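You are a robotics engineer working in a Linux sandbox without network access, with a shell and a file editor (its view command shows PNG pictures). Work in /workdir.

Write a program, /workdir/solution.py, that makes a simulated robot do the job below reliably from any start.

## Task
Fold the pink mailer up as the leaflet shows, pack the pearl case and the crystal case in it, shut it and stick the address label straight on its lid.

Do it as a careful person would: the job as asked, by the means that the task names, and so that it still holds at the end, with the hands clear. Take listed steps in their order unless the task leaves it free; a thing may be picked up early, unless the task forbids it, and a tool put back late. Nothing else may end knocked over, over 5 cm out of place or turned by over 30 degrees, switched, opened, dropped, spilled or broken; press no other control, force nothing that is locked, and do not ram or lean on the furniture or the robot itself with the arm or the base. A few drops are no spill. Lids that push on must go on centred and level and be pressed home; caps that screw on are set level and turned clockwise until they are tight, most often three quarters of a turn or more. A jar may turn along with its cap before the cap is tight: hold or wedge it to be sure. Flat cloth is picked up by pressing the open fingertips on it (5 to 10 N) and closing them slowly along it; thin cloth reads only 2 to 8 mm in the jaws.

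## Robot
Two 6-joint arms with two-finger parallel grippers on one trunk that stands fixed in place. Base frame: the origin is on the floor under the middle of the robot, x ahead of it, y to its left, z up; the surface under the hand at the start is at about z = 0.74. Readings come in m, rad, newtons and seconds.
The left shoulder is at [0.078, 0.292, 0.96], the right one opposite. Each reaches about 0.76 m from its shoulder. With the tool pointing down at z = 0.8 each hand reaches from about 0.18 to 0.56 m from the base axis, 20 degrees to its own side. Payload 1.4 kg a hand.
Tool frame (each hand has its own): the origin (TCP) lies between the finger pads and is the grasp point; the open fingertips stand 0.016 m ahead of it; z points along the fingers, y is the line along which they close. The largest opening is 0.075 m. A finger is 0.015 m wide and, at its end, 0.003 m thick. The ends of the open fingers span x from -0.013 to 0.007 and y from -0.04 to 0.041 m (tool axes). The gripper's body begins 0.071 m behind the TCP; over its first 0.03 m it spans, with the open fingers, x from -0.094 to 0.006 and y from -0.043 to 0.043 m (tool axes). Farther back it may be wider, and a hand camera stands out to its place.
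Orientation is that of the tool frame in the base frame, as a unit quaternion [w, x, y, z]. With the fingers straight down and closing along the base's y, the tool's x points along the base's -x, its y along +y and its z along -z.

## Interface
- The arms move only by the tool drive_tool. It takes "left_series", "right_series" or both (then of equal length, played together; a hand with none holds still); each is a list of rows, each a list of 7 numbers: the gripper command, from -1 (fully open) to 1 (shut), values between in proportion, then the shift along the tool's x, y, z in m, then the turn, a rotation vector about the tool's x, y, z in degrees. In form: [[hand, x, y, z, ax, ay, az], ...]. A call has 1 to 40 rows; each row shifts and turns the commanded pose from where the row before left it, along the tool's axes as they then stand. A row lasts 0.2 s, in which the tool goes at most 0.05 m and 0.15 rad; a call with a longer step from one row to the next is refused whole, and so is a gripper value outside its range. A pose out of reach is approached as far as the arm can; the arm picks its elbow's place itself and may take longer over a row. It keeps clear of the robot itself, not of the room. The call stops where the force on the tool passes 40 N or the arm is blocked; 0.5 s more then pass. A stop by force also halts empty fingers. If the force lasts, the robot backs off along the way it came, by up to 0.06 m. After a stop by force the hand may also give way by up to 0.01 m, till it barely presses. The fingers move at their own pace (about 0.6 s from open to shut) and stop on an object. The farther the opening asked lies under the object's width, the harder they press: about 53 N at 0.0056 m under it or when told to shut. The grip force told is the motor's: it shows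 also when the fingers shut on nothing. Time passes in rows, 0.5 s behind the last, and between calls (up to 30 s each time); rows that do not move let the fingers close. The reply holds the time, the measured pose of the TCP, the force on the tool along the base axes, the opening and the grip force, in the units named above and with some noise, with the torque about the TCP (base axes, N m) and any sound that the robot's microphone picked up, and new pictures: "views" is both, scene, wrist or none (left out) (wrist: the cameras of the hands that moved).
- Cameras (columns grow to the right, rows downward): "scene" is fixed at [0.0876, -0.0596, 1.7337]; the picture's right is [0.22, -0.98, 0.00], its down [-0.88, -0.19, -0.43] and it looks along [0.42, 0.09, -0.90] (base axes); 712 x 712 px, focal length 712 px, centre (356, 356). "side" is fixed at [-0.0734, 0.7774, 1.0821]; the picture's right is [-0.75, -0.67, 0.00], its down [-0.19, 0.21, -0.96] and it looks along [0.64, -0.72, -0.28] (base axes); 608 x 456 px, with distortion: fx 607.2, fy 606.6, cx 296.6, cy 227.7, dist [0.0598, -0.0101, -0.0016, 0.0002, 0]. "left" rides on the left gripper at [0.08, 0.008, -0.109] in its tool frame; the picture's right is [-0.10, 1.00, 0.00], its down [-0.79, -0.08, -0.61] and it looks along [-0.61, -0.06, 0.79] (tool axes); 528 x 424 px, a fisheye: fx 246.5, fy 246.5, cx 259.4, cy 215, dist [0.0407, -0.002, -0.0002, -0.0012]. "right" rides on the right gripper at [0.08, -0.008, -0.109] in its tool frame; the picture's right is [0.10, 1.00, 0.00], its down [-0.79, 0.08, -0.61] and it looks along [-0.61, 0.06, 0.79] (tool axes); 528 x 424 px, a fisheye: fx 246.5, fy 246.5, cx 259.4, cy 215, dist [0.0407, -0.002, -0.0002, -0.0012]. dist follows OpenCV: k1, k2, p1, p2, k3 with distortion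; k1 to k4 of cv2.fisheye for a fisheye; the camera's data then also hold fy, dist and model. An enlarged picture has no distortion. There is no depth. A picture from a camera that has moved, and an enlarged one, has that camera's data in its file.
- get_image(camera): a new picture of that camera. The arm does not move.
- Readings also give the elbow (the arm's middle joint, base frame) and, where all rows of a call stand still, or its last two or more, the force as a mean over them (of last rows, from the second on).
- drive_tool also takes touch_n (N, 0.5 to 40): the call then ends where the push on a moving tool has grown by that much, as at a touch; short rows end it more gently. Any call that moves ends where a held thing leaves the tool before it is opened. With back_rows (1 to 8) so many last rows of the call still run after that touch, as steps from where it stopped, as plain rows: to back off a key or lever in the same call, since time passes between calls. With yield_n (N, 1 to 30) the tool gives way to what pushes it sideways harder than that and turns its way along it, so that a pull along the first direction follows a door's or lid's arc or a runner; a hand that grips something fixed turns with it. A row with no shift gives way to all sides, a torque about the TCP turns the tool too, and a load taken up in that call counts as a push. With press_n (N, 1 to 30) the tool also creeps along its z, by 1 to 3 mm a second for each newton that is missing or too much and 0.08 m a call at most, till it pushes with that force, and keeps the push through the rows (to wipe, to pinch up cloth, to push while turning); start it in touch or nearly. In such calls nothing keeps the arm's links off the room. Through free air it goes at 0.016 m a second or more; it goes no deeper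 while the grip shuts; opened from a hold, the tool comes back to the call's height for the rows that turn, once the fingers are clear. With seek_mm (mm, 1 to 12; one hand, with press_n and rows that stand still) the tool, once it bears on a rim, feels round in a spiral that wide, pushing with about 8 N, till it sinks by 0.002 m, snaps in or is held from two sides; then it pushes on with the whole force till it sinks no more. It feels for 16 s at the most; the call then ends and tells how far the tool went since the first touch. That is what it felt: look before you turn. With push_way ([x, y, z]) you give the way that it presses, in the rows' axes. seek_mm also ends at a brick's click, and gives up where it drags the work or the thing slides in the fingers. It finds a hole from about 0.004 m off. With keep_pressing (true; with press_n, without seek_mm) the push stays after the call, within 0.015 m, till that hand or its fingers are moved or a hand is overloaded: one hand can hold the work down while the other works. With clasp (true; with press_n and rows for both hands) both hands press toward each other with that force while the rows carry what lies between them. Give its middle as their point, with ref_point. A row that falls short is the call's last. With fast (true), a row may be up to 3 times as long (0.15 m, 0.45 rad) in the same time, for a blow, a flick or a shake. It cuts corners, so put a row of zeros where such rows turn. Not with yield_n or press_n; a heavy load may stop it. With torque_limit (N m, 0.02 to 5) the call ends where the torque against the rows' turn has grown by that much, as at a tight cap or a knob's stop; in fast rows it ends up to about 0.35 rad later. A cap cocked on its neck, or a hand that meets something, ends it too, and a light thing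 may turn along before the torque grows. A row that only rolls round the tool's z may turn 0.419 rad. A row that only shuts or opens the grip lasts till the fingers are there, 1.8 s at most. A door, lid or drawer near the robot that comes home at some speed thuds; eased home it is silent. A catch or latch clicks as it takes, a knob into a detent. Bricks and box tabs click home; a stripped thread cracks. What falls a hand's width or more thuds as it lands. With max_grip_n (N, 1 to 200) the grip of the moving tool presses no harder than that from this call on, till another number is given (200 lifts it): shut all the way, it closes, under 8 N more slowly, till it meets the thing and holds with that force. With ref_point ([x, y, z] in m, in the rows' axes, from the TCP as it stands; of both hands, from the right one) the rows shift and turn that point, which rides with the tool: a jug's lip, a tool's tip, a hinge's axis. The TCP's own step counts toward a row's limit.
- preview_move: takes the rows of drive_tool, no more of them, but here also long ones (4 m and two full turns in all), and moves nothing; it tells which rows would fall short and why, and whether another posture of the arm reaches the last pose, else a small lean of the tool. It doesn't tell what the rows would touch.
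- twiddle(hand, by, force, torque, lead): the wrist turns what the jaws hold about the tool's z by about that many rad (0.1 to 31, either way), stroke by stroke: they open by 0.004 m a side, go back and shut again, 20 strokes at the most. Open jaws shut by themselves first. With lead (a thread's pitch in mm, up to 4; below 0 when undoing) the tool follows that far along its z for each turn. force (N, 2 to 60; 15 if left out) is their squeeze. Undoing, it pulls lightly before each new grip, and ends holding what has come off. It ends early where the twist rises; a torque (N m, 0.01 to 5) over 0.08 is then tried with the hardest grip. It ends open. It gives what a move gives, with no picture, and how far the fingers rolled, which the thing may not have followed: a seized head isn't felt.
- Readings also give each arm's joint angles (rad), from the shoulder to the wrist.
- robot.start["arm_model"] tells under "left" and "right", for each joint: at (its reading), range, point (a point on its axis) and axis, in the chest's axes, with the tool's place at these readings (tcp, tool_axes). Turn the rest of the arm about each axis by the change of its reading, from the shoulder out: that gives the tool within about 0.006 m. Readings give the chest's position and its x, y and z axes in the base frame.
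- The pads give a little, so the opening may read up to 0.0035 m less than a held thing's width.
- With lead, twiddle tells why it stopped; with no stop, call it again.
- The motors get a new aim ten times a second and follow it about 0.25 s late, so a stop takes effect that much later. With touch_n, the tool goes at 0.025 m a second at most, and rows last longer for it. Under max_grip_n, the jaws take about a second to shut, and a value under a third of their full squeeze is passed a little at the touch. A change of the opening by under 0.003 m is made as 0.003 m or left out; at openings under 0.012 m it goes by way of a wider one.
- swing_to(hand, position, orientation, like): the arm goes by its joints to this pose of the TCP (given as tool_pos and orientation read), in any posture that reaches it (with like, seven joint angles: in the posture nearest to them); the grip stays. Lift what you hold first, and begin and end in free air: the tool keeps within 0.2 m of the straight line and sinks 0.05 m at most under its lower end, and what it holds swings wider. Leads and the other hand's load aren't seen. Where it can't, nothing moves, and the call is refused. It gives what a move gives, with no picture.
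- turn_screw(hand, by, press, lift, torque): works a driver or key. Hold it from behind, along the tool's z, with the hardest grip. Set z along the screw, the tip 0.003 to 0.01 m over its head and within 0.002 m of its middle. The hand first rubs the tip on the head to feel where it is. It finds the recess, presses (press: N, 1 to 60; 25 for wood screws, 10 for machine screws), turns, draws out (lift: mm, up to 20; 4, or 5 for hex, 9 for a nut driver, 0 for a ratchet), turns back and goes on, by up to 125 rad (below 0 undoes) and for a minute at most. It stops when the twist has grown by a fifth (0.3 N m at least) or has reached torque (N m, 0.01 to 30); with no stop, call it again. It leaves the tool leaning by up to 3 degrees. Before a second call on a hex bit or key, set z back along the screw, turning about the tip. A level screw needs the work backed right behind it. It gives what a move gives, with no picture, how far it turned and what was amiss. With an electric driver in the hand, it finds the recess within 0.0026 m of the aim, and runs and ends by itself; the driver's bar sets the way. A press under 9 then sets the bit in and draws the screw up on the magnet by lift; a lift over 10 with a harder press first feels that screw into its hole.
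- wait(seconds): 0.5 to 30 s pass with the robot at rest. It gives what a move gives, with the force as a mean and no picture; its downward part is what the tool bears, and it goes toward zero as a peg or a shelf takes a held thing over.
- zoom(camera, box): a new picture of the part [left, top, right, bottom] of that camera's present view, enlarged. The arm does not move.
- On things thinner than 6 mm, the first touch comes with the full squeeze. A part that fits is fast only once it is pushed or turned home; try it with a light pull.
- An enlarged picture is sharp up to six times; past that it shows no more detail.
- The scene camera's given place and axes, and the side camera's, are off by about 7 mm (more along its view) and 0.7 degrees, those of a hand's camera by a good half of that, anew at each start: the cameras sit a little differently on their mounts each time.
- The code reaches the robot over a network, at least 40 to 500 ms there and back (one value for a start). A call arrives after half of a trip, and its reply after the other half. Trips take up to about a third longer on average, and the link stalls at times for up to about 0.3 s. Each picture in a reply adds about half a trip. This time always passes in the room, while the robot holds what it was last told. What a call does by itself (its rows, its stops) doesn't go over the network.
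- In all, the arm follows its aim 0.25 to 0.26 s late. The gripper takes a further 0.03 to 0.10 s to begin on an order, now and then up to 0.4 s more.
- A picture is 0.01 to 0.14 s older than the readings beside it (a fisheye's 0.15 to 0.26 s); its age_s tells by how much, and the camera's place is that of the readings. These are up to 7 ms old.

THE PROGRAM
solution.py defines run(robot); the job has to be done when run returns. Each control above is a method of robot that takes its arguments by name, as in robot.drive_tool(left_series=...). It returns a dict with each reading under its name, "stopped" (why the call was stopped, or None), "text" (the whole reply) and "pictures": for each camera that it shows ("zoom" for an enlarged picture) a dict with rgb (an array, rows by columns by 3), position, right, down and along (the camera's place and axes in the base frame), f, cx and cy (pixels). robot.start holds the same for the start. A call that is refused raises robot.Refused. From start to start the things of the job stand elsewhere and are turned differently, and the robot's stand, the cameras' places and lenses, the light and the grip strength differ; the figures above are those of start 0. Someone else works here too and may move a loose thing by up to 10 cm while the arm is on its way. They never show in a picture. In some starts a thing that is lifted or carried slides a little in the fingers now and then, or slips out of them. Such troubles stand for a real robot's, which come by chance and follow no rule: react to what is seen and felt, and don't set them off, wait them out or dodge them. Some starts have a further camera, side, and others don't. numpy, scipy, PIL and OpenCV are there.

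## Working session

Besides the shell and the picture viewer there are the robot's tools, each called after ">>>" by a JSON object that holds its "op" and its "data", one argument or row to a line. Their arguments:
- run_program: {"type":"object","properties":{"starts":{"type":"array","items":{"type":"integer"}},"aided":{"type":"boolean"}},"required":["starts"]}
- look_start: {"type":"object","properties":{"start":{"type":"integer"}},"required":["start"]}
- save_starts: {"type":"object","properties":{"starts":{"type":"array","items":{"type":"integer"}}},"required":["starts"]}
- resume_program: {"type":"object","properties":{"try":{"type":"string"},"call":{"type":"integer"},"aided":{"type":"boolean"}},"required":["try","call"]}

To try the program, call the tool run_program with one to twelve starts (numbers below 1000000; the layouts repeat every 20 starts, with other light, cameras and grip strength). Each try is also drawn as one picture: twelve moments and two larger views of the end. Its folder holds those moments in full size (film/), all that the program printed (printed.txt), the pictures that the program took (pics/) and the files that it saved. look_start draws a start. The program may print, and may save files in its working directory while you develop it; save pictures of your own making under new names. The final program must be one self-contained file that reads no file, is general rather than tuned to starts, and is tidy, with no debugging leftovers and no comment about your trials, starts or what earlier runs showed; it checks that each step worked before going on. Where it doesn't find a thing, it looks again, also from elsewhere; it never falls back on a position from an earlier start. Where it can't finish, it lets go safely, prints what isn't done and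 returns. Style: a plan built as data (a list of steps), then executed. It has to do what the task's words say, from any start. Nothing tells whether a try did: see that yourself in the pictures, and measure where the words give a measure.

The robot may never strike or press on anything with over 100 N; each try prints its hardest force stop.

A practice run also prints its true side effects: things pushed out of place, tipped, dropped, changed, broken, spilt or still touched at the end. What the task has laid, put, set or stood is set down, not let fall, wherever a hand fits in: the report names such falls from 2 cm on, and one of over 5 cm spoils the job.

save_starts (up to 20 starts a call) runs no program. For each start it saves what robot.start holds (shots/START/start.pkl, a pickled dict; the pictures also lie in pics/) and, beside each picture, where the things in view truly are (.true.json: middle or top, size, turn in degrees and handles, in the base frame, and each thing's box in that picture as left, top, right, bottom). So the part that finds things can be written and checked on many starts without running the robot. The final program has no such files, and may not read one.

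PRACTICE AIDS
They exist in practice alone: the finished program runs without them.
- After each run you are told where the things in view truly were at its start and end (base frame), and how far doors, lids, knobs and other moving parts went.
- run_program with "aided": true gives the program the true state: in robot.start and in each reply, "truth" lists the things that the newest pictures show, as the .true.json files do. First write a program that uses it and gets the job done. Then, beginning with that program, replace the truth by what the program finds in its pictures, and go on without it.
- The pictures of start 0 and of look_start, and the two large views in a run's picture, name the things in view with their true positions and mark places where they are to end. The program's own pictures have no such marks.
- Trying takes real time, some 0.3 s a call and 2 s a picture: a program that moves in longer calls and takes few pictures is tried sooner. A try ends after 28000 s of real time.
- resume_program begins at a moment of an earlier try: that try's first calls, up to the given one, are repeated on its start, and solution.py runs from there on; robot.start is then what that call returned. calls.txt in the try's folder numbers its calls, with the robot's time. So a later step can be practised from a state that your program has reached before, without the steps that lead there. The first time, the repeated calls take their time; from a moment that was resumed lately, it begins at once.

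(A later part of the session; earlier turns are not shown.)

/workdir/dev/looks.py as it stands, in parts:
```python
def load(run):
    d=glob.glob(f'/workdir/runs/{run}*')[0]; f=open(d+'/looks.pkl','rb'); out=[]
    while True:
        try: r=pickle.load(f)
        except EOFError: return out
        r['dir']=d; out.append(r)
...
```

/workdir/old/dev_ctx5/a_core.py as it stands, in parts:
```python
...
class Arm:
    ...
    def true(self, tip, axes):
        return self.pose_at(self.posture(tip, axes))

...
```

```bash
cd /workdir/dev; cat f_see.py
```

```text
# ---------------------------------------------------------------- colours

WOOD = np.array([0.105, 0.087])


class Colours:
    """What each pixel of a view looks like, with the camera's colour cast taken out."""

    def __init__(self, rgb):
        red, green, blue = np.moveaxis(cv2.GaussianBlur(rgb.astype(np.float32), (0, 0), 0.8), -1, 0)
        self.light = (red + green + blue) / 3
        tint = np.stack([red - green, green - blue], -1) / (3 * self.light + 15)[..., None]
        table = (np.abs(tint - WOOD) < 0.04).all(-1) & (self.light > 40)
        if table.mean() > 0.02:
            tint -= np.median(tint[table], 0) - WOOD
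        self.red, self.yellow = tint[..., 0], tint[..., 1]
        self.wood = ramp(self.red, 0.05, 0.08) * ramp(self.yellow, 0.035, 0.065) * ramp(self.light, 15, 35)
        self.pink = ramp(self.red, 0.045, 0.075) * (1 - ramp(self.yellow, 0.025, 0.06)) * ramp(self.light, 18, 35)
        self.ground = np.minimum(self.wood + self.pink, 1)
        self.anything = np.ones_like(self.ground)
        self.usual = np.median(self.light[table]) if table.any() else 100.0
        self.look = np.stack([np.log(self.light + 12), 4 * self.red, 6 * self.yellow], -1)

    @cached_property
    def white(self):
        return ramp(self.light / self.usual, 1.15, 1.4) * (1 - ramp(np.hypot(self.red, self.yellow), 0.04, 0.07))

    @cached_property
    def dark(self):
        return (1 - ramp(self.light / self.usual, 0.9, 1.2)) * (1 - ramp(np.hypot(self.red, self.yellow), 0.05, 0.08))

    @cached_property
    def blue(self):
        return ramp(-self.yellow, 0.04, 0.09) * (1 - ramp(self.red, 0.0, 0.04))

    @cached_property
    def green(self):
        return ramp(-self.red, 0.04, 0.1) * ramp(self.yellow, -0.01, 0.03)


def ramp(values, low, high):
    return np.clip((values - low) / (high - low), 0, 1).astype(np.float32)


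# ---------------------------------------------------------------- fitting models to edges

Edges = namedtuple('Edges', 'points along inward part')
OF_CARD, OF_BLOCK, OF_LABEL = ('pink', 'anything'), ('anything', 'ground'), ('white', 'anything')   # what lies inside and outside an edge


def border(outline, step, margin=1.5):
    """Points along a flat polygon's sides, with the directions along them and into it."""
    outline = np.array(outline, float)
    hand = np.sign(cv2.contourArea(outline.astype(np.float32), True))
    rows = []
    for a, b in zip(outline, np.roll(outline, -1, 0)):
        length, way = np.linalg.norm(b - a), np.r_[unit(b - a), 0]
        count = int((length - 2 * margin) / step + 0.7)
        rows += [(np.r_[a, 0] + way * (length / 2 + step * (i - (count - 1) / 2)), way, hand * np.cross(UP, way)) for i in range(count)]
    return [np.array(column) for column in zip(*rows)]


def steps_across(view, edges, offsets, kind):
    """How plain a step of colour there is at each offset (px) outward of edge points, and how the offset grows as they move."""
    pixels = view.project(edges.points)
    moves = np.stack([view.project(edges.points + 1e-4 * axis) - pixels for axis in np.eye(3)], 1) / 1e-4
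    tangent, inward = (np.einsum('nk,nkj->nj', way, moves) for way in (edges.along, edges.inward))
    normal = unit(np.c_[-tangent[:, 1], tangent[:, 0]])
    normal = normal[:, None] * -np.sign((inward * normal).sum(1))[:, None, None]
    lines, colours = pixels[:, None] + offsets[:, None] * normal, view.colours
    merit = np.linalg.norm(view.sample(colours.look, lines - 1.3 * normal) - view.sample(colours.look, lines + 1.3 * normal), axis=-1) / 0.12
    for name, side in zip(kind, (-2.3, 2.3)):
        merit *= view.sample(getattr(colours, name), lines + side * normal)
    return merit * view.inside(pixels, 8)[:, None], (moves * normal).sum(-1)


def support(views, edges, kind=OF_CARD, slack=0.0008):
    """For each edge point that no arm hides, between 0 and 1, how well its view bears it out."""
    shares = [np.zeros(0)]
    for view, seen in zip(views, edges):
        if len(seen.part):
            merit, _ = steps_across(view, seen, np.linspace(-1, 1, 3) * slack * view.scale(seen.points), kind)
            pixels = view.project(seen.points[:, None] + seen.inward[:, None] * [[0.003], [-0.003]])
            free = view.sample(view.colours.white if kind == OF_LABEL else view.colours.ground, pixels).max(1) > 0.5
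            shares.append(ramp(merit.max(1), 0.6, 2)[free])
    return np.concatenate(shares)


def vote(views, edges, motions, changes, kind=OF_CARD):
    """Of these small changes of the state, the one that lays most edge points on steps of colour."""
    votes = np.zeros(len(changes))
    for view, seen in zip(views, edges):
        if len(seen.part):
            stride = max(1.0, 0.001 * view.scale(seen.points))
            merit, slope = steps_across(view, seen, np.arange(-24, 25) * stride, kind)
            offsets = np.einsum('nk,njk->nj', slope, motions(seen)[:, :changes.shape[1]]) @ changes.T / stride
            merit = cv2.blur(ramp(merit, 0.6, 2), (3, 1))
            votes += np.take_along_axis(merit, np.clip(offsets.round().astype(int) + 24, 0, 48), 1).sum(0)
    return changes[np.argmax(votes)] * votes.any()


def refine(views, edges, motions, spread, state, expected, reach, kind=OF_CARD):
    """One step that brings edges nearer to where the views show them; each view may be a little off by itself.

    `motions(edges)` tells how their points move with each value of the state.
    """
    rows, misses = [np.zeros((0, len(state) + 3 * len(views)))], [np.zeros(0)]
    for i, (view, seen) in enumerate(zip(views, edges)):
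        if len(seen.part):
            scale, line = view.scale(seen.points), np.linspace(-1, 1, 21)
            merit, slope = steps_across(view, seen, line * (reach * scale + 1), kind)
            miss, good = peaks(np.sqrt(merit) * (1 - 0.4 * line ** 2), line * (reach * scale + 1))
            own = np.zeros((len(miss), 3 * len(views)))
            own[:, 3 * i:3 * i + 3] = slope * view.doubt
            noise = np.hypot(0.6, scale * max(0.0005, reach / 4))
            rows.append(np.c_[np.einsum('nk,njk->nj', slope, motions(seen)) * spread, own][good] / noise)
            misses.append(miss[good] / noise)
    pull = np.r_[(expected - state) / spread, np.zeros(3 * len(views))]
    change, _ = robust_step(np.vstack(rows), np.concatenate(misses), 1.0, 4 * np.eye(len(pull)), 4 * pull)
    return state + change[:len(state)] * spread


NUDGES = np.mgrid[-7:8, -7:8, -4:5].reshape(3, -1).T * [0.002, 0.002, 1.0]


def turned_about(points, pivot, axis):
    """How points move per degree of a turn."""
    return np.radians(np.cross(axis, points - pivot))


def sliding(points, pose):
    """How the points of a thing on the table move with its x, y and turn."""
    return np.stack(np.broadcast_arrays(X, Y, turned_about(points, placed(pose)[0], UP)), 1)


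# ---------------------------------------------------------------- the folded mailer in pictures

CREASES = list(PANELS)[1:]


def carriers(name):
    """The creases that a panel turns with."""
    return [] if name == 'base' else carriers(PANELS[name][0]) + [name]


CARRIED = np.array([[crease in carriers(name) for crease in CREASES] for name in PANELS])
CONVEX = [ConvexHull(outline).equations for *_, outline in PANELS.values()]


def trace_panels():
    """The borders of all panels and slots on the flat blank (mm), and for each point the crease that it lies on, or -1."""
    parts = [(i, border(outline, 4.0)) for i, (*_, outline) in enumerate(PANELS.values())]
    parts += [(0, (points, along, -inward)) for points, along, inward in (border(1000 * slot, 4.0) for slot in SLOTS)]
    rim = Edges(*(np.vstack([part[k] for _, part in parts]) for k in range(3)), np.concatenate([[i] * len(part[0]) for i, part in parts]))
    creases = np.full(len(rim.part), -1)
    for i, (name, (parent, point, way, outline)) in list(enumerate(PANELS.items()))[1:]:
        across = np.array([-way[1], way[0]])
        ends = [at for at in outline if abs((np.array(at) - point) @ way) < 0.5] @ across
        on = (np.abs((rim.points[:, :2] - point) @ way) < 0.5) & (np.abs(rim.points[:, :2] @ across - ends.mean()) < np.ptp(ends) / 2)
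        creases[on & np.isin(rim.part, [i, list(PANELS).index(parent)])] = i - 1
    return rim, creases


RIM, ON_CREASE = trace_panels()


def folded(state):
    """Each panel's turn and shift (mm) in the base frame, for a state: the mailer's pose and then its creases' angles."""
    origin, axes = placed(state[:3])
    turns, shifts = map(np.array, zip(*fold(dict(zip(CREASES, state[3:]))).values()))
    return axes @ turns, shifts @ axes.T + 1000 * origin


def card_edges(views, state, panels=None):
    """For each view, the borders of those faces of the panels that it can see."""
    turns, shifts = folded(state)
    plain = np.r_[np.abs(state[3:]), 90][ON_CREASE] > 35
    rim = Edges(*(column[plain if panels is None else plain & panels[RIM.part]] for column in RIM))
    points, along, inward = (np.einsum('nij,nj->ni', turns[rim.part], column) for column in rim[:3])
    normal = turns[rim.part, :, 2]
    points += shifts[rim.part] + PIVOT * normal
    edges = []
    for view in views:
        eye = 1000 * view.position
        facing = (unit(eye - points) * normal).sum(1)
        face = points + PIVOT * np.sign(facing)[:, None] * normal
        free = (np.abs(facing) > 0.12) & (face[:, 2] > 1000 * TABLE - 1) & ((face - eye) @ view.axes[:, 2] > 20)
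        local = (np.vstack([face + 2 * inward, eye]) - shifts[:, None]) @ turns
        share = (PIVOT - local[:, :-1, 2]) / (local[:, -1:, 2] - local[:, :-1, 2] + 1e-9)
        hits = local[:, :-1, :2] + share[..., None] * (local[:, -1:, :2] - local[:, :-1, :2])
        for i, sides in enumerate(CONVEX):
            free &= (share[i] < 0) | (share[i] > 1) | (rim.part == i) | ((hits[i] @ sides[:, :2].T + sides[:, 2]).max(1) > 0.5)
        edges.append(Edges(face[free] / 1000, along[free], inward[free], rim.part[free]))
    return edges


def card_motions(state):
    turns, shifts = folded(state)
    pivots = np.array([turns[i] @ (*PANELS[name][1], PIVOT) + shifts[i] for i, name in enumerate(CREASES, 1)]) / 1000
    axes = np.array([turns[i] @ np.cross((*PANELS[name][2], 0), UP) for i, name in enumerate(CREASES, 1)])
    return lambda edges: np.concatenate([sliding(edges.points, state[:3]),
                                         turned_about(edges.points[:, None], pivots, axes) * CARRIED[edges.part, :, None]], 1)


def cover_score(views, points):
    """How well sets of points fall on pink rather than on the table."""
    total = 0
    for view in views:
        colours = view.colours
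        total = total + view.sample(cv2.blur(0.5 * colours.pink - colours.wood, (3, 3)), view.project(points))
    return total / len(views)


def place_card(views, state, doubtful):
    """The pose near the given one at which the card, folded as it is, covers the pink best."""
    turns, shifts = folded(np.r_[0, 0, 0, state[3:]])
    part, flat = RIM.part[::5], (RIM.points + 2.5 * RIM.inward + PIVOT * UP)[::5]
    points = (np.einsum('nij,nj->ni', turns[part], flat) + shifts[part]) / 1000 - TABLE * UP
    weights = np.where(doubtful[part], 0.25, 1.0)
    pose, steps = state[:3], np.mgrid[-2:3, -2:3, -2:3].reshape(3, -1).T
    for size in (0.03, 0.02, 0.012, 0.007, 0.004, 0.002):
        poses = pose + steps * size * np.array([1, 1, 400])
        pose = poses[np.argmax(cover_score(views, in_room(poses, points)) @ weights / weights.sum()
                               - np.abs(poses - state[:3]) @ [0.15, 0.15, 0.0004])]
    return pose


def search_crease(views, state, k, inertia):
    """The angle of one crease that the edges of its panels bear out best; the present one has this many points' start."""
    def merit(angle):
        trial = np.r_[state[:3 + k], angle, state[4 + k:]]
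        borne = (support(views, card_edges(views, trial, CARRIED[:, k]), slack=0.0015) - 0.4).sum()
        return borne - min(abs(angle - state[3 + k]), 10) / 10 * inertia

    return max([state[3 + k], *(np.arange(-10, 100, 2.5) if CREASES[k] in ('back', 'lid') else range(0, 151, 5))], key=merit)


def find_card(views, pose, angles, bent=(), doubt=0.01):
    """The mailer's pose and creases near those expected, and the share of its edges that the views bear out."""
    state = np.r_[pose, [angles[name] for name in CREASES]]
    changed = np.isin(CREASES, list(bent))
    doubtful = CARRIED[:, changed].any(1)

    def settle(state, reaches, panels=None):
        loose = changed | (np.abs(state[3:]) > 4)
        spread, expected = np.r_[doubt, doubt, 500 * doubt, np.where(changed, 8, np.where(loose, 4, 0.7))], state * np.r_[1, 1, 1, loose]
        for reach in reaches:
            state = refine(views, card_edges(views, state, panels), card_motions(state), spread, state, expected, reach)
        return state

    def start_from(pose):
        trial = np.r_[pose, state[3:]]
        trial[:3] += vote(views, card_edges(views, trial, ~doubtful), card_motions(trial), NUDGES)
        return settle(trial, (0.003, 0.002), ~doubtful)

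    state = max([start_from(pose), start_from(place_card(views, state, doubtful))],
                key=lambda trial: (support(views, card_edges(views, trial, ~doubtful)) - 0.3).sum())
    for k in range(len(CREASES)):
        shares = support(views, card_edges(views, state, np.arange(len(PANELS)) == k + 1))
        if changed[k] or len(shares) > 15 and shares.mean() < 0.5:
            state[3 + k] = search_crease(views, state, k, 2 if changed[k] else 12)
    state = settle(state, (0.003, 0.002, 0.0012, 0.0012))
    shares = support(views, card_edges(views, state))
    return state[:3], dict(zip(CREASES, state[3:])), shares.sum() / (len(shares) + 40)


# ---------------------------------------------------------------- the cases and the label in pictures

CASES = {'pearl case': (0.070, 0.042, 0.016), 'crystal case': (0.056, 0.046, 0.016)}
HUES = {'pearl case': 'blue', 'crystal case': 'green'}
LABEL = (0.06, 0.08)
FEEDER = (0.12, 0.118, 0.075)
FEEDER_BEHIND = 0.0428      # from the label's middle to the feeder's, along the label's y
LABEL_RIM = border(np.array([(-500, -500), (500, -500), (500, 500), (-500, 500)]) * LABEL, 3.0)


def block_edges(views, pose, size, foot=0.0):
    """For each view, the outline of an upright block against what is behind it."""
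    (origin, axes), half, edges = placed(pose), np.array(size) / 2, []
    middle = origin + (foot + half[2]) * UP
    for view in views:
        eye, rows = (view.position - middle) @ axes, []
        for (along, a, b), i, j in product(permutations(range(3)), (-1, 1), (-1, 1)):
            if i * eye[a] > half[a] and j * eye[b] <= half[b]:
                ways = axes.T[[along, a, b]]
                rows += [(middle + [t, i * half[a], j * half[b]] @ ways, ways[0], -j * ways[2], 0)
                         for t in np.arange(0.004 - half[along], half[along] - 0.003, 0.003)]
        edges.append(Edges(*map(np.array, zip(*rows))))
    return edges


def label_edges(views, pose, height):
    points, along, inward = LABEL_RIM
    axes = placed(pose)[1]
    return [Edges(in_room(pose, points / 1000 + height * UP), along @ axes.T, inward @ axes.T, np.zeros(len(points), int))] * len(views)


def feeder_pose(label):
    return label + FEEDER_BEHIND * heading(label[2] + 90)


def borne_out(views, edges, kind, slack=0.0008):
    shares = support(views, edges, kind, slack)
    return shares.sum() / (len(shares) + 15)


def fit_outline(views, outline, kind, pose):
    """The pose near the given one at which `outline(pose)` fits the views, and the share of it that they bear out."""
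    def motions(edges):
        return sliding(edges.points, pose)

    pose = pose + vote(views, outline(pose), motions, NUDGES * [1, 1, 2.5], kind)
    for reach in (0.003, 0.002, 0.001):
        pose = refine(views, outline(pose), motions, np.array([0.01, 0.01, 8]), pose, pose, reach, kind)
    return pose, borne_out(views, outline(pose), kind)


def density(views, hue, height, width):
    """A map of how much of a colour the views show round each place at this height."""
    cells = 2 * int(width / CELL / 2) + 1
    return sum(cv2.blur(view.from_above(getattr(view.colours, hue), height), (cells, cells)) for view in views)


def summits(chart, count):
    """The highest places of a map that lie apart from each other."""
    tops = (chart >= cv2.dilate(chart, np.ones((13, 13), np.uint8))) & (chart > 0.15 * chart.max() + 0.02)
    return GRID[tops][np.argsort(-chart[tops])[:count], :2]


def fit_case(views, name, pose, floor=0.0):
    return fit_outline(views, lambda pose: block_edges(views, pose, CASES[name], floor), OF_BLOCK, pose)


def find_case(views, name):
    """Where a case is on the table, and how well the views bear that out."""
    spots = summits(density(views, HUES[name], 0.011, 0.05) * ramp(density(views, 'ground', 0, 0.15), 0.3, 1), 3)
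    return max([fit_case(views, name, np.r_[spot, angle]) for spot in spots for angle in range(0, 180, 20)],
               key=lambda fit: fit[1], default=(None, 0))


def fit_label(views, pose, height=FEEDER[2]):
    return fit_outline(views, lambda pose: label_edges(views, pose, height), OF_LABEL, pose)


def find_label(views):
    """Where the label lies on its feeder, and how well the views bear both out."""
    spots = summits(density(views, 'white', FEEDER[2], 0.06) * density(views, 'dark', FEEDER[2], 0.15), 5)
    fits = [fit_label(views, np.r_[spot, angle]) for spot in spots for angle in range(0, 180, 20)]
    rated = [(pose + spin * UP, share, borne_out(views, block_edges(views, feeder_pose(pose + spin * UP), FEEDER), OF_BLOCK, 0.002))
             for pose, share in fits for spin in (0, 180) if share > 0.4]
    pose, share, feeder = max(rated, key=lambda fit: fit[1] + fit[2], default=(None, 0, 0))
    return pose, min(share, feeder + 0.2)
```

```bash
cd /workdir/dev; cat c_flat.py d_cal.py; cat looks.py off.py lg sm mont
```

```text
# ---------------------------------------------------------------- the flat blank in pictures

def mirrored(half):
    return np.array(half + [(-x, y) for x, y in half[::-1] if x]) / 1000


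EAR = [(89.4, 54.7), (133, 54.7), (137, 58.7), (137, 88.8), (112.3, 103), (89.4, 104.7)]
WING = [(82.4, 108), (90, 109.5), (98, 113.5), (104.5, 119), (115, 131), (127.7, 151), (127.7, 185.3), (82.4, 201)]
TUCK = [(77.5, 207), (77.5, 233), (75.5, 241.5), (70.5, 249), (63.5, 253.3), (55.5, 254.7)]
NOTCH = [(0, -95.3), (5.5, -96.8), (9.5, -100.8), (11, -106.3)]
OUTLINE = mirrored(
    NOTCH + [(89.4, -106.3)] + [(x, -y) for x, y in EAR[:0:-1]]
    + [(92, -54.7), (92, -53), (146.7, -53), (146.7, -49.7), (204.7, -46.6), (204.7, -37.5), (207, -36),
       (207, 36), (204.7, 37.5), (204.7, 46.6), (146.7, 49.7), (146.7, 53), (92, 53), (92, 54.7)]
    + EAR[1:] + [(89.4, 106.3), (82.4, 106.3)] + WING + [(82.4, 207)] + TUCK)
SLOTS = [np.array([(x + a, y + b) for a, b in ((-2.1, -11), (-2.1, 11), (2.1, 11), (2.1, -11))]) / 1000
         for x in (-86.3, 86.3) for y in (-27.3, 27.3)]
CARD = 0.0016


def edge_points(polygons, step=0.004):
    """Points along the edges of level polygons, and the edges' directions."""
    points, directions = [], []
    for polygon in polygons:
        for a, b in zip(polygon, np.roll(polygon, -1, 0)):
            length = np.linalg.norm(b - a)
            if length > 0.007:
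                along = np.arange(0.002, length - 0.0015, step)
                along += (length - along[-1] - along[0]) / 2
                points += list(a + along[:, None] * (b - a) / length)
                directions += [(b - a) / length] * len(along)
    return np.c_[points, np.zeros(len(points))], np.c_[directions, np.zeros(len(points))]


def blank_edges():
    points, directions = edge_points([OUTLINE] + SLOTS)
    x, y = np.abs(points[:, 0]), np.abs(points[:, 1])
    clear = (x < 0.206) & ~((np.abs(y - 0.054) < 0.0015) & (x < 0.137))
    return points[clear] + CARD * UP, directions[clear]


def pinkness(rgb):
    """1 on the mailer's card and 0 elsewhere, whatever the light."""
    smooth = cv2.GaussianBlur(rgb.astype(np.float32), (0, 0), 0.7)
    red, green, blue = np.moveaxis(smooth, -1, 0)
    tint = (red + blue - 2 * green) / (red + green + blue + 120)
    card = tint[(red > 110) & (tint > 0.05)]
    level = 0.5 * np.median(card) if card.size > 100 else 0.05
    return np.clip(tint / level - 0.5, 0, 1) * np.clip((red - 55) / 40, 0, 1), smooth


def find_blank(view):
    """The pose of the flat blank that best covers the pink in the picture, and the share that is seen."""
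    pink, smooth = pinkness(view.from_above(view.rgb))
    wood = (smooth[..., 0] > 1.2 * smooth[..., 1]) & (smooth[..., 2] < 0.85 * smooth[..., 1])
    score = (pink - 0.15 - wood * (1 - pink)).astype(np.float32)
    best = (-np.inf,)
    for angle in range(-180, 180, 3):
        shape = np.zeros((111, 111), np.float32)
        corners = OUTLINE @ turn(UP, angle)[:2, :2].T / CELL + 55
        cv2.fillPoly(shape, [np.round(corners[:, ::-1] * 16).astype(np.int32)], 1.0, cv2.LINE_8, 4)
        _, top, _, (column, row) = cv2.minMaxLoc(cv2.matchTemplate(score, shape, cv2.TM_CCORR))
        best = max(best, (top / shape.sum(), *GRID[row + 55, column + 55, :2], angle))
    return np.array(best[1:]), best[0]


def fit_to_blank(view, pose, reaches=(30, 20, 12, 8, 5, 3, 3, 2)):
    """Shift and turn the view's camera till the flat blank's edges fit. Returns how many edge points do."""
    origin, axes = placed(pose)
    points, directions = blank_edges()
    points, directions = origin + points @ axes.T, directions @ axes.T
    pink, smooth = pinkness(view.rgb)
    light = 0.4 * smooth[..., 0] + 0.6 * smooth[..., 2]
    dark = (smooth[..., 0] < 60).astype(np.float32)
    pivot = view.position + view.axes[:, 2] * (view.position[2] - TABLE) * 0.8
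    for reach in reaches:
        pixels = view.project(points)
        tangent = unit(view.project(points + 0.001 * directions) - pixels)
        normal = np.c_[-tangent[:, 1], tangent[:, 0]]
        stride = max(0.25, reach / 20)
        k = int(round(max(1.0, reach / 8) / stride))
        offsets = np.arange(-int(reach / stride) - 2 * k, int(reach / stride) + 2 * k + 1) * stride
        lines = pixels[:, None] + offsets[:, None] * normal[:, None]
        p, b, d = (view.sample(image, lines) for image in (pink, light, dark))
        offsets = offsets[2 * k:-2 * k]
        step = (p[:, :-4 * k] + p[:, k:-3 * k] - p[:, 3 * k:-k] - p[:, 4 * k:]) / 2
        if reach <= 5:
            merit = (b[:, k:-3 * k] - b[:, 3 * k:-k]) / (b[:, :-4 * k] + 20) * (step > 0.25) / 0.08
        else:
            merit = step * (1 - np.maximum(d[:, 4 * k:], d[:, 3 * k:-k])) * (1 - 0.3 * np.abs(offsets) / reach) / 0.4
        miss, good = peaks(merit, offsets)
        good &= view.inside(pixels) & ((points - view.position) @ view.axes[:, 2] > 0.02)
        if good.sum() < 15:
            return 0
        slopes = []
        for nudge in np.eye(6) * 1e-4:
            moved = (points[good] - pivot - nudge[:3]) @ rot(nudge[3:]) + pivot
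            slopes.append(((view.project(moved) - pixels[good]) * normal[good]).sum(1) / 1e-4)
        prior = np.diag([2500.0] * 3 + [100.0] * 3) * (10 if reach > 8 else 1)
        change, left = robust_step(np.array(slopes).T, miss[good], max(0.35, reach / 6), prior)
        view.position = pivot + rot(change[3:]) @ (view.position - pivot) + change[:3]
        view.axes = rot(change[3:]) @ view.axes
        pivot = pivot + change[:3]
    return int((np.abs(left) < 0.7).sum())


def peaks(merit, offsets):
    """Where each row of merits is highest, and whether that is a true peak above 1."""
    top = merit.argmax(1)
    inner = np.clip(top, 1, merit.shape[1] - 2)
    a, b, c = (merit[np.arange(len(top)), inner + i] for i in (-1, 0, 1))
    fine = np.clip(0.5 * (a - c) / (a - 2 * b + c - 1e-9), -1, 1)
    return offsets[inner] + fine * (offsets[1] - offsets[0]), (b > 1) & (top == inner)


def robust_step(slopes, miss, scale, prior, pull=0.0):
    change = np.zeros(slopes.shape[1])
    for widen in (3, 3, 2, 1, 1, 1, 1):
        weight = 1 / (1 + ((miss - slopes @ change) / (scale * widen)) ** 2) ** 2 / scale ** 2
        change = np.linalg.solve(slopes.T @ (slopes * weight[:, None]) + prior, slopes.T @ (weight * miss) + pull)
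    return change, miss - slopes @ change


# ---------------------------------------------------------------- calibration on the blank

TRUNK_PITCH = -0.019
NAIL = np.array([0.006, 0.0016, -0.0003])   # the fingertip's corner that a hand camera sees, from TIP
SURVEY = [  # ahead, toward the hand's own side, height, body, tilt, lean
    (0.00, 0.08, 0.10, 0, 0, 0), (0.04, 0.00, 0.09, 45, 25, 90), (0.06, -0.10, 0.09, 10, 30, 150),
    (-0.05, -0.08, 0.10, -50, 20, 60), (0.07, 0.03, 0.09, -80, 30, 180), (0.04, 0.10, 0.11, -20, 20, -140),
    (0.00, 0.10, 0.09, 40, 15, -70)]


def parked(hand):
    return Aim(np.array([0.30, SIGN[hand] * 0.43, 0.95]), DOWN, OPENING)


def nail_pixel(view):
    """Where the dark finger that enters an enlarged picture from below ends."""
    red = cv2.GaussianBlur(view.rgb[..., 0], (0, 0), 1.5)
    height, width = red.shape
    ground = np.median(red[:height // 4])
    finger = np.percentile(red[-height // 8:], 10)
    _, labels = cv2.connectedComponents((red < (ground + finger) / 2).astype(np.uint8))
    found = np.bincount(labels[-1], minlength=2)[1:]
    if not found.any() or np.percentile(red[:height // 3], 2) < 1.4 * finger + 15:
        return None
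    rows, columns = np.nonzero(labels == found.argmax() + 1)
    top = rows.min()
    end = columns[rows == top + int(view.focal[0] * 0.005)]
    if top < 5 or not 0.008 < (np.ptp(end) + 1) / view.focal[0] < 0.045:
        return None
    return np.array([end.mean() + 0.5, top])


def sight_nails(rig, hand):
    """Rays from the hand's camera to the corners of its fingertips: (point in the tool frame, ray in the camera's)."""
    gap, rays = rig.gap(hand), []
    for side in ((-1, 1) if gap > 0.01 else (0,)):
        corner = NAIL * [1, side, 1] + [0, side * gap / 2, 0]
        tip, axes = rig.where(hand)
        close = rig.see(hand, tip + axes @ (corner - [0, 0, 0.002]), 24)
        pixel = nail_pixel(close)
        if pixel is not None:
            rays.append((corner, rig.camera(hand)[1].T @ close.axes @ unit(np.r_[(pixel - close.centre) / close.focal, 1])))
    return rays


def sight_blank(rig, hand, pose):
    """The arm's posture as read, and its camera's pose in the blank's frame as seen."""
    view = rig.see(hand)
    if fit_to_blank(view, pose) < 70:
        return None
    origin, axes = placed(pose)
    return hand, rig.posture(hand), axes.T @ (view.position - origin), axes.T @ view.axes


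def solve_calibration(rig, sights, nails, pose, doubt):
    """Fit the arms' errors, the cameras' mounts and the blank's pose to the sights. Returns the pose and each misfit."""
    columns = {h: [np.array(c) for c in zip(*(sight[1:] for sight in sights if sight[0] == h))] for h in HANDS}
    spread = np.r_[np.tile([0.03, 0.015, 0.02, 0.05, 0.04, 0.07] + [0.004] * 3 + [0.005] * 3 + [0.004, 0.006], 2),
                   doubt, doubt, 0.6 * doubt]

    def unpack(x):
        for i, hand in enumerate(HANDS):
            arm, own = rig.arms[hand], x[14 * i:14 * i + 14]
            arm.offsets, arm.lean = own[:6], rot([own[12], own[13] + TRUNK_PITCH, 0])
            arm.mount = (arm.stated[0] + own[6:9], rot(own[9:12]) @ arm.stated[1])
        return pose + x[28:] * [1, 1, 57.3]

    def misfit(x):
        origin, axes = placed(unpack(x))
        errors, rays = [], []
        for hand, (postures, positions, cameras) in columns.items():
            arm = rig.arms[hand]
            tips, tools = arm.pose_at(postures)
            seen = axes @ cameras @ arm.mount[1].T
            errors.append(np.c_[(origin + positions @ axes.T - seen @ arm.mount[0] - tips) / 0.0007,
                                rotvec(seen @ tools.transpose(0, 2, 1)) / 0.002])
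            rays += [(unit((corner - arm.mount[0]) @ arm.mount[1]) - ray) / 0.0015 for corner, ray in nails[hand]]
        return np.concatenate([np.vstack(errors).ravel(), *rays, x / spread])

    fit = least_squares(misfit, np.zeros(31), loss='soft_l1', f_scale=1.5, x_scale=0.01)
    return unpack(fit.x), np.linalg.norm(fit.fun[:6 * len(sights)].reshape(-1, 6)[:, :3], axis=1) * 0.0007


def calibrate(rig):
    """Show the blank to both hand cameras from several postures and learn how far the readings are off. Returns its pose."""
    rig.travel({h: rig.direct(h, parked(h)) for h in HANDS}, rest=3)
    for camera in ('scene', 'left', 'right', 'scene'):
        view = rig.see(camera)
        pose, share = find_blank(view)
        if share < 0.3:
            continue
        pose, _, share = find_card([view], pose, dict.fromkeys(CREASES, 0.0))
        log('blank', camera, pose, share)
        middle = np.clip(pose[:2] + 0.05 * heading(pose[2] + 90)[:2], [0.33, -0.05], [0.38, 0.05])
        sights, nails = [], {h: [] for h in HANDS}
        for hand in HANDS:
            side = SIGN[hand]
            for i, (ahead, aside, height, body, tilt, lean) in enumerate(SURVEY):
                tip = np.array([middle[0] + ahead, middle[1] + side * aside, TABLE + height])
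                goal = Aim(tip, stance(side * body, tilt, side * lean), OPENING * (i != 1))
                rig.travel({hand: rig.direct(hand, goal)}, rest=3)
                sights.append(sight_blank(rig, hand, pose))
                if len(nails[hand]) < 5:
                    nails[hand] += sight_nails(rig, hand)
            rig.travel({hand: rig.direct(hand, parked(hand))})
        sights = [sight for sight in sights if sight]
        if min(sum(sight[0] == h for sight in sights) for h in HANDS) < 5:
            continue
        pose, misfit = solve_calibration(rig, sights, nails, pose, 0.009 if camera == 'scene' and share > 0.5 else 0.06)
        log('calibration', pose, np.round(misfit * 1000, 1), [len(nails[h]) for h in HANDS], [np.degrees(a.offsets).round(1) for a in rig.arms.values()])
        if np.sort(misfit)[-2] < 0.003:
            for h in HANDS:
                rig.aim[h] = Aim(*rig.arms[h].pose_at(rig.arms[h].posture(*rig.command[h])), OPENING, FREE)
            for name in set(rig.lenses) - set(HANDS):
                fix_camera(rig, name, pose)
            return pose
    raise Trouble('the flat mailer was not found')


def fix_camera(rig, name, pose):
    """Find a fixed camera's true pose from where it shows the blank."""
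    view = rig.see(name, in_room(pose, np.c_[OUTLINE, 0 * OUTLINE[:, 0]]), 25)
    if view:
        position, axes = view.position, view.axes
        count = fit_to_blank(view, pose, (45, 30, 20, 12, 8, 5, 3, 3, 2))
        log('camera', name, count, view.position - position)
        if count > 90 and np.linalg.norm(view.position - position) < 0.06:
            rig.fixed[name] = (view.position, view.axes @ axes.T)
def load(run):
    d=glob.glob(f'/workdir/runs/{run}*')[0]; f=open(d+'/looks.pkl','rb'); out=[]
    while True:
        try: r=pickle.load(f)
        except EOFError: return out
        r['dir']=d; out.append(r)
def views_of(r):
    vs=[]
    for m in r['views']:
        v=make(View,m); v.doubt=0.002 if v.model=='fisheye' else 0.0005; v.rgb=cv2.imread(picfile(r['dir'],m['call']))[...,::-1].copy(); vs.append(v)
    return vs
def tile(ims,cols,size=None,name='m'):
    if size: ims=[cv2.resize(i,None,fx=size/i.shape[1],fy=size/i.shape[1],interpolation=cv2.INTER_AREA) for i in ims]
    W=max(i.shape[1] for i in ims); rows=[]
    for k in range(0,len(ims),cols):
        r=ims[k:k+cols]; R=np.zeros((max(i.shape[0] for i in r),W*cols,3),np.uint8)
        for j,i in enumerate(r): R[:i.shape[0],j*W:j*W+i.shape[1]]=i
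        rows.append(R)
    cv2.imwrite(f'/workdir/view/{name}.png',np.vstack(rows)[...,::-1])
_PF={}
def picfile(d,call):
    if d not in _PF:
        calls=[int(l.split()[0]) for l in open(d+'/calls.txt') if l.split()[-1] in('get_image','zoom')]
        fs=sorted((f for f in glob.glob(d+'/pics/*.png') if not os.path.basename(f).startswith('000')),key=lambda f:int(os.path.basename(f).split('_')[0]))
        _PF[d]=dict(zip(calls[::-1],fs[::-1]))
    return _PF[d][call]
def draw(vs,edges,kind=OF_CARD):
    ims=[]
    for v,e in zip(vs,edges):
        im=v.rgb.copy()
        if len(e.part):
            p=v.project(e.points); m,_=steps_across(v,e,np.linspace(-1,1,3)*0.0008*v.scale(e.points),kind)
            for q,g in zip(p,m.max(1)): cv2.circle(im,tuple(((q-0.5)*4).astype(int).tolist()),4,(0,255,0) if g>1.2 else (0,0,255),-1,cv2.LINE_AA,2)
        ims.append(im)
    return ims
import glob,pickle,os,json
os.chdir('/workdir/dev')
exec(''.join(open(f).read() for f in sorted(glob.glob('[a-s]_*.py'))+['y_dev.py']))
def log(*a): print(*a)
def shot(L):
    S=pickle.load(open(f'/workdir/shots/{L}/start.pkl','rb')); S['truth']=[t for f in glob.glob(f'/workdir/shots/{L}/pics/*.true.json') for t in json.load(open(f))['things']]
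    class R: start=S; Refused=Exception
    _P[0]=Proxy(R); job=Job(_P[0]); job.poses['mailer']=tpose('mailer'); l=job.poses['label']=tpose('address label')
    for n in CASES: job.poses[n]=tpose(n)
    job.room=Room(list(job.rig.lenses.values()),job.poses['mailer'],Block(l+0.0428*heading(l[2]+90),(0.12,0.118,0.075)))
    for a in job.rig.arms.values(): a.lean=rot([0,TRUNK_PITCH,0])
    return job
def ck(run,i):
    d=pickle.load(open(glob.glob(f'/workdir/runs/{run}*')[0]+f'/ck_{i:02d}.pkl','rb')); return restore(d[0],None)
#!/bin/bash
# lg [RUN] : print log of newest (or named) run
d=$( [ -n "$1" ] && ls -d /workdir/runs/$1* | head -1 || ls -dt /workdir/runs/* | head -1); echo $d; cut -c1-${W:-230} $d/log.txt
#!/bin/bash
# sm RUN : short log (no per-move lines), one line per step
d=$(ls -d /workdir/runs/$1* | head -1); grep -v '^\[[0-9]*\]     \. \|calibration\|camera s' $d/log.txt | sed 's/array//g; s/ cpu [0-9]*//; s/^\[[0-9]*\]  \+/ | /; s/  */ /g; s/\[ /[/g; s/ \]/]/g; s/, (\[[^]]*\]))/)/g; s/=== step//; s/ rating / r/' | tr -d '\n' | sed 's/\(\[[0-9]\+\] \)/\n\1/g' | cut -c1-${W:-700}; echo
#!/usr/bin/env python3
"""mont RUN cols size n1 n2 ... : montage of pictures by call number (RUN '-' = newest) -> view/m.png"""
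import sys,glob,cv2,numpy as np,os
run=sys.argv[1]
run=sorted(glob.glob('/workdir/runs/*'),key=os.path.getmtime)[-1] if run=='-' else glob.glob('/workdir/runs/'+run+'*')[0]
cols,size=int(sys.argv[2]),int(sys.argv[3]); fs=[]
for a in sys.argv[4:]:
    fs+=sorted(glob.glob(f'{run}/pics/{int(a):03d}_*.png') if a.isdigit() else (glob.glob(f'{run}/pics/*{a}*.png') or glob.glob(f'{run}/{a}*.png') or glob.glob(f'{run}/{a}*.jpg')))
ims=[]
for f in fs:
    im=cv2.imread(f); k=size/im.shape[1]; im=cv2.resize(im,None,fx=k,fy=k,interpolation=cv2.INTER_AREA)
    im=im[:,:size]
    cv2.putText(im,os.path.basename(f)[:-4],(3,14),0,0.45,(0,255,255),1); ims.append(im)
rows=[]
for i in range(0,len(ims),cols):
    r=ims[i:i+cols]; H=max(x.shape[0] for x in r); R=np.zeros((H,size*cols,3),np.uint8)
    for j,x in enumerate(r): R[:x.shape[0],j*size:j*size+x.shape[1]]=x
    rows.append(R)
cv2.imwrite('/workdir/view/m.png',np.vstack(rows)); print(run,len(ims))
```

```bash
cd /workdir/dev; ls attic ../runs | tr '\n' ' '; grep -n "^def " attic/x_base.py | tr '\n' ' '; sed -n '/^def scoop/,$p' attic/x_base.py | head -80
```

```text
../runs: 002_start0 003_start0 004_start0 005_start0 006_start0 007_start14 007_start15 007_start16 008_start14 009_start15 010_start15 011_start14 011_start15 011_start16 011_start35 012_start15 013_start15 014_start15 015_start15 016_start15 017_start15 018_start15 019_start15 020_start15 021_start15 022_start15 023_start15 024_start15 025_start15 026_start15 027_start15 028_start15 029_start15 030_start15 031_start15 032_start15 033_start15 034_start15 035_start15 036_start15 037_start15 038_start15 039_start15 040_start15 041_start15 042_start15 043_start15 044_start15 045_start15 046_start15 047_start15 048_start15 049_start15 050_start15 051_start15 052_start15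 053_start15 054_start15 055_start15 056_start15 057_start15 058_start15 059_start15 060_start15 061_start15 062_start15 062_start3  attic: an1.py an10.py an2.py an3.py an4.py an5.py an6.py an7.py an8.py an9.py cal.pkl e1.py e2.py e3.py e4.py lib0.py mk rect.py s15.pkl t_beam.py t_d.py t_d2.py t_d3.py t_dl.py t_find.py t_fr.py t_kin.py t_lay.py t_leaf.py t_lean.py t_map.py t_n.py t_n2.py t_r2.py t_reach.py t_st.py t_tip.py t_w.py t_wood.py t_wood2.py vis0.py x1.py x10.py x11.py x12.py x2.py x3.py x4.py x5.py x6.py x7.py x8.py x9.py x_base.py x_lib.py.txt x_rec.py 2:def ang(n): return _P[0].T[n]['now'] if n in _P[0].T else np.nan 5:def crease(name,along): 8:def flip(job,h,name,along,body,most,d=3,press=12): 24:def pin(job,h,point,R,force=14): 26:def unpin(job,h): 28:def drag(job,goal): 35:def drags(job,goal): 41:def lift(job,h,name,along,body,most): 44:def sweep(job,h,name,along,body,lean,first,last,pinned,hold=7): 55:def inner(job): 59:def back_ear(job,h): 61:def front(job): 64:def hold_front(job,h): 67:def let_go(job,h,gap=0.024,up=0.07): 69:def front_ear(job,h): 80:def ear_hold(job,wall,lean,gap,F=0,z=0,r=21,y=73,yaw=0): 82:def back(job): 89:def chain(o,t,i,r,off): 92:def side(job,h): 110:def swap(job): 115:def free(job): 118:def hold_lid(job,h): 121:def off_lid(job,h): 123:def wing(job,h,tight=23): 135:def on_tuck(lam,th,r,z=0.8,x=25): return on_panel('tuck',np.array([x,207.3+r,z]),{'back':89.4,'lid':lam,'tuck':th}) 136:def pin_ridge(job,h,force=18): 139:def tuck(job): 146:def shut(job): 167:def near(job,P,half=0.07,cam='side'): 169:def lab(job,tag): 171:def peel(job,T=35): 179:def stick(job,T=50): 
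```

View /workdir/start0/pics/000_scene.png

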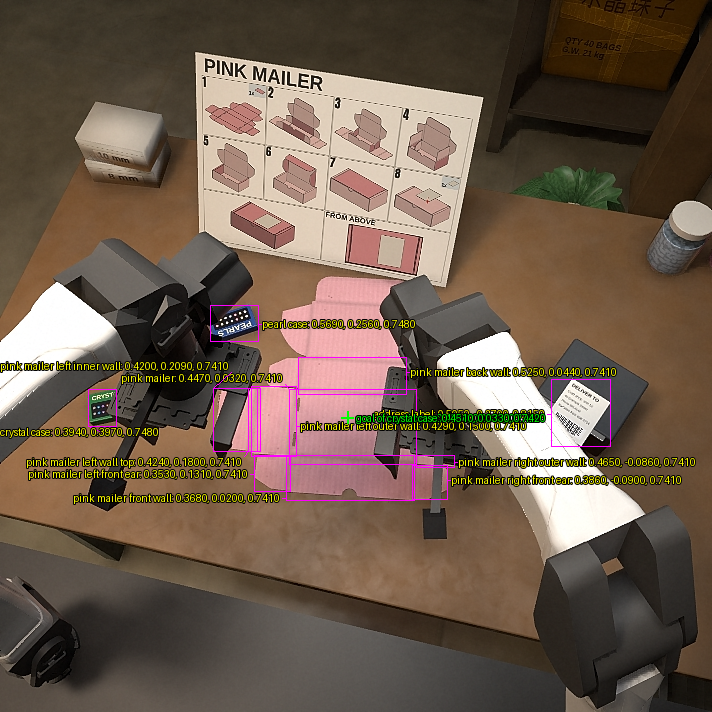

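```bash
cd /workdir/dev; sed -n '165,200p' attic/x_base.py; cat t_tr.py t_v.py t_fd.py ed.py; python3 - <<'E'
import json,glob
for f in glob.glob('/workdir/shots/15/pics/*scene*.true.json'):
    for t in json.load(open(f))['things']: 
        if 'wall' not in t['name'] and 'ear' not in t['name'].split(): print(t)
E
```

```text
    peek(job,(0,0,40)); go('off',{h:a._replace(push=FREE)},{h:a._replace(tip=a.tip+0.07*UP,push=FREE)},step=0.01); peek(job,(0,0,40))
    unpin(job,'left'); rig.travel({h:park(h)}); both(job,'free'); cheat(job)
def near(job,P,half=0.07,cam='side'):
    v=job.dev_cams[cam]; return job.rig.enlarge(cam,v.project(P),half*v.focal[0]/np.linalg.norm(P-v.position))
def lab(job,tag):
    t=_P[0].T.get('address label',{}); log(tag,t.get('centre'),t.get('yaw'),t.get('tilt'),t.get('foot_top_z'),'tip',job.rig.where('right')[0],'F',job.rig.force('right'),'gap',job.rig.gap('right'))
def peel(job,T=35):
    rig=job.rig; h='right'; rig.travel({'left':(np.array([0.25,0.5,1.0]),DOWN)}); rig.picture('scene'); t=_P[0].T.get('address label',dict(centre=[.562,-.215,.815],yaw=-54)); c=np.array(t['centre'])+0.0003*UP
    d=heading(t['yaw']+90); R=stance(t['yaw']+180,T,t['yaw']-90); k=d*np.cos(np.radians(T))+UP*np.sin(np.radians(T))
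    def A(u,w,g): return {h:Aim(c+((u-40)*d+w*UP+k*g/2)/1000,R,g/1000)}
    def go(tag,*fr,**kw): rig.play(fr,step=0.005,rest=2,**kw); lab(job,tag); near(job,c)
    rig.travel(A(-25,25,30)); rig.play([A(-8,-12,30)],rest=1); rig.settle(h); go('under',A(7.5,-12,30))
    go('scoop',*[A(8+7*t,-12+14*t,30*(1-t))|{'rows':2} for t in (0.15,0.3,0.45,0.6)]); go('pinch',*[A(8+7*t,-12+14*t,30*(1-t))|{'rows':2} for t in (0.8,1)],max_grip_n=30)
    go('peel',A(19,15,0)); go('peel',A(28,35,0)); go('peel',A(35,60,0)); go('off',A(35,90,0)); v=rig.picture(h); near(job,c+0.06*UP)
def stick(job,T=50):
    rig=job.rig; h='right'; R=pointing(90,T,180); top=54.5; x=20; P=job.at(x,0,55); cheat(job)
    def A(a,g=0,dy=0,dz=0): return {h:job.aim((x,42-59.5*np.cos(np.radians(a))+dy,top+59.5*np.sin(np.radians(a))+dz),R,g,-Y)}
    def go(tag,*fr,**kw): rig.play(fr,step=0.005,rest=2,**kw); lab(job,tag); near(job,P,0.08)
    rig.travel(A(93-T,dz=45)); rig.play([A(93-T,dz=8)],rest=1); rig.settle(h); lab(job,'over')
    go('touch',A(90-T)); go('lay',*[A(a) for a in np.linspace(90-T,5,8)])
    L=lambda y,z,F=0:{'left':job.aim((x,y,top+z),pointing(-90,30,90),0,force=-F*UP)}
    rig.travel(L(22,60)); rig.play([L(22,6)],rest=1); go('pressed',L(22,0),L(22,0,5))
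    go('open',A(5,10)|{'rows':3}); go('out',A(5,10,-12,1),A(5,10,-30,1)); go('away',A(5,10,-45,10),A(5,10,-45,60))
    rig.travel({h:park(h)}); rig.play([L(22,0),L(22,8)])
    D=lambda y,z,F=0:{'left':job.aim((x,y,top+z),pointing(0),36,force=-F*UP)}
    rig.play([D(34,15)])
    for y in (34,18,2,-14,-30): rig.play([D(y,8),D(y,0),D(y,0,6)|{'rows':2},{'rows':2},D(y,0),D(y,8)],step=0.01); lab(job,'dab')
    rig.play([D(-30,70)]); rig.travel({'left':park('left')}); near(job,P,0.08); near(job,P,0.12,'scene'); lab(job,'end'); both(job)
exec(open('/workdir/dev/off.py').read()); exec(open('looks.py').read())
drop=[a[1:] for a in sys.argv[1:] if a[0]=='-']
for run in [a for a in sys.argv[1:] if a[0]!='-']:
    prev={}
    for i,r in enumerate(load(run)):
        if r['kind']!='look': continue
        vs=[v for v in views_of(r) if v.name not in drop]; t0=time.time()
        pose,A,q=find_card(vs,r['pose'],r['angles']|prev|r['bent'],r['bent']); prev=A
        t=r['truth']['mailer']; e=pose-[*t['centre'][:2],t['yaw']]; T=r['tangles']
        print(i,r['step'],f"{e[0]*1000:.1f} {e[1]*1000:.1f} {wrap(e[2]):.1f} q{q:.2f} {time.time()-t0:.1f}s",' '.join(f"{short(n)}={A[n]:.0f}/{T.get(n,np.nan):.0f}" for n in A if n in r['bent'] or abs(A[n]-T.get(n,A[n]))>2.5))
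exec(open('/workdir/dev/off.py').read()); exec(open('looks.py').read())
ims=[]
for i in map(int,sys.argv[2:]):
    r=load(sys.argv[1])[i]; vs=views_of(r); A=r['angles']|r['bent']
    pose,A,q=find_card(vs,r['pose'],A,r['bent']); print(pose,q,fa(A))
    ims+=draw(vs,card_edges(vs,np.r_[pose,[A[n] for n in CREASES]]))
tile(ims,len(vs),1400//len(vs))
exec(open('/workdir/dev/off.py').read()); exec(open('looks.py').read())
def rep(tag,vs):
    out=[]; t0=time.time()
    for n,f in (('pearl case',lambda:find_case(vs,'pearl case')),('crystal case',lambda:find_case(vs,'crystal case')),('address label',lambda:find_label(vs))):
        p,q=f(); t=T[n]
        out.append('none' if p is None else f"{(p[0]-t['centre'][0])*1000:.0f},{(p[1]-t['centre'][1])*1000:.0f},{wrap(p[2]-t['yaw'],360 if 'label' in n else 180):.0f} q{q:.2f}")
    print(tag,' | '.join(out),f'{time.time()-t0:.0f}s')
for a in sys.argv[1:]:
    if '_' in a: r=load(a)[0]; T=r['truth']; rep(a,views_of(r))
    else:
        S=pickle.load(open(f'/workdir/shots/{a}/start.pkl','rb')); T={t['name']:t for f in glob.glob(f'/workdir/shots/{a}/pics/*.true.json') for t in json.load(open(f))['things']}
        rep(a,[View(S['pictures']['scene'])])
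def sub(f,*pairs):
    s=open('/workdir/dev/'+f).read()
    for a,b in zip(pairs[::2],pairs[1::2]):
        assert a in s,(f,a); s=s.replace(a,b)
    open('/workdir/dev/'+f,'w').write(s)
def cut(f,a,b,new):
    """replace from the start of a up to (not including) b; b=None: to the end"""
    s=open('/workdir/dev/'+f).read(); i=s.index(a); j=s.index(b,i+1) if b else len(s); open('/workdir/dev/'+f,'w').write(s[:i]+new+s[j:])
{'name': 'pink mailer', 'centre': [0.354, 0.019, 0.741], 'size': [0.184, 0.104, 0.002], 'yaw': -81.0, 'tilt': 0, 'foot_top_z': [0.74, 0.742], 'box': [273, 395, 398, 522]}
{'name': 'pearl case', 'centre': [0.572, 0.284, 0.748], 'size': [0.07, 0.042, 0.016], 'yaw': 77.0, 'tilt': 0, 'foot_top_z': [0.74, 0.756], 'box': [278, 223, 325, 271]}
{'name': 'pink mailer inside', 'top': [0.358, 0.019, 0.742], 'size': [0.142, 0.078], 'yaw': -81.0}
{'name': 'crystal case', 'centre': [0.456, 0.288, 0.748], 'size': [0.056, 0.046, 0.016], 'yaw': 117.0, 'tilt': 0, 'foot_top_z': [0.74, 0.756], 'box': [230, 282, 273, 316]}
{'name': 'address label', 'centre': [0.562, -0.215, 0.815], 'size': [0.06, 0.08, 0.0], 'yaw': -54.0, 'tilt': 0, 'foot_top_z': [0.815, 0.816], 'box': [553, 402, 602, 462]}
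{'name': 'pink mailer right lid wing', 'centre': [0.527, -0.058, 0.741], 'handles': [[0.54, -0.074, 0.741]], 'moves': 'turns', 'axis': [-0.99, -0.15, 0.0], 'pivot': [0.521, -0.039, 0.741], 'now': 0.0, 'shut_open': [90.0, 0.0], 'box': [470, 376, 480, 386]}
```

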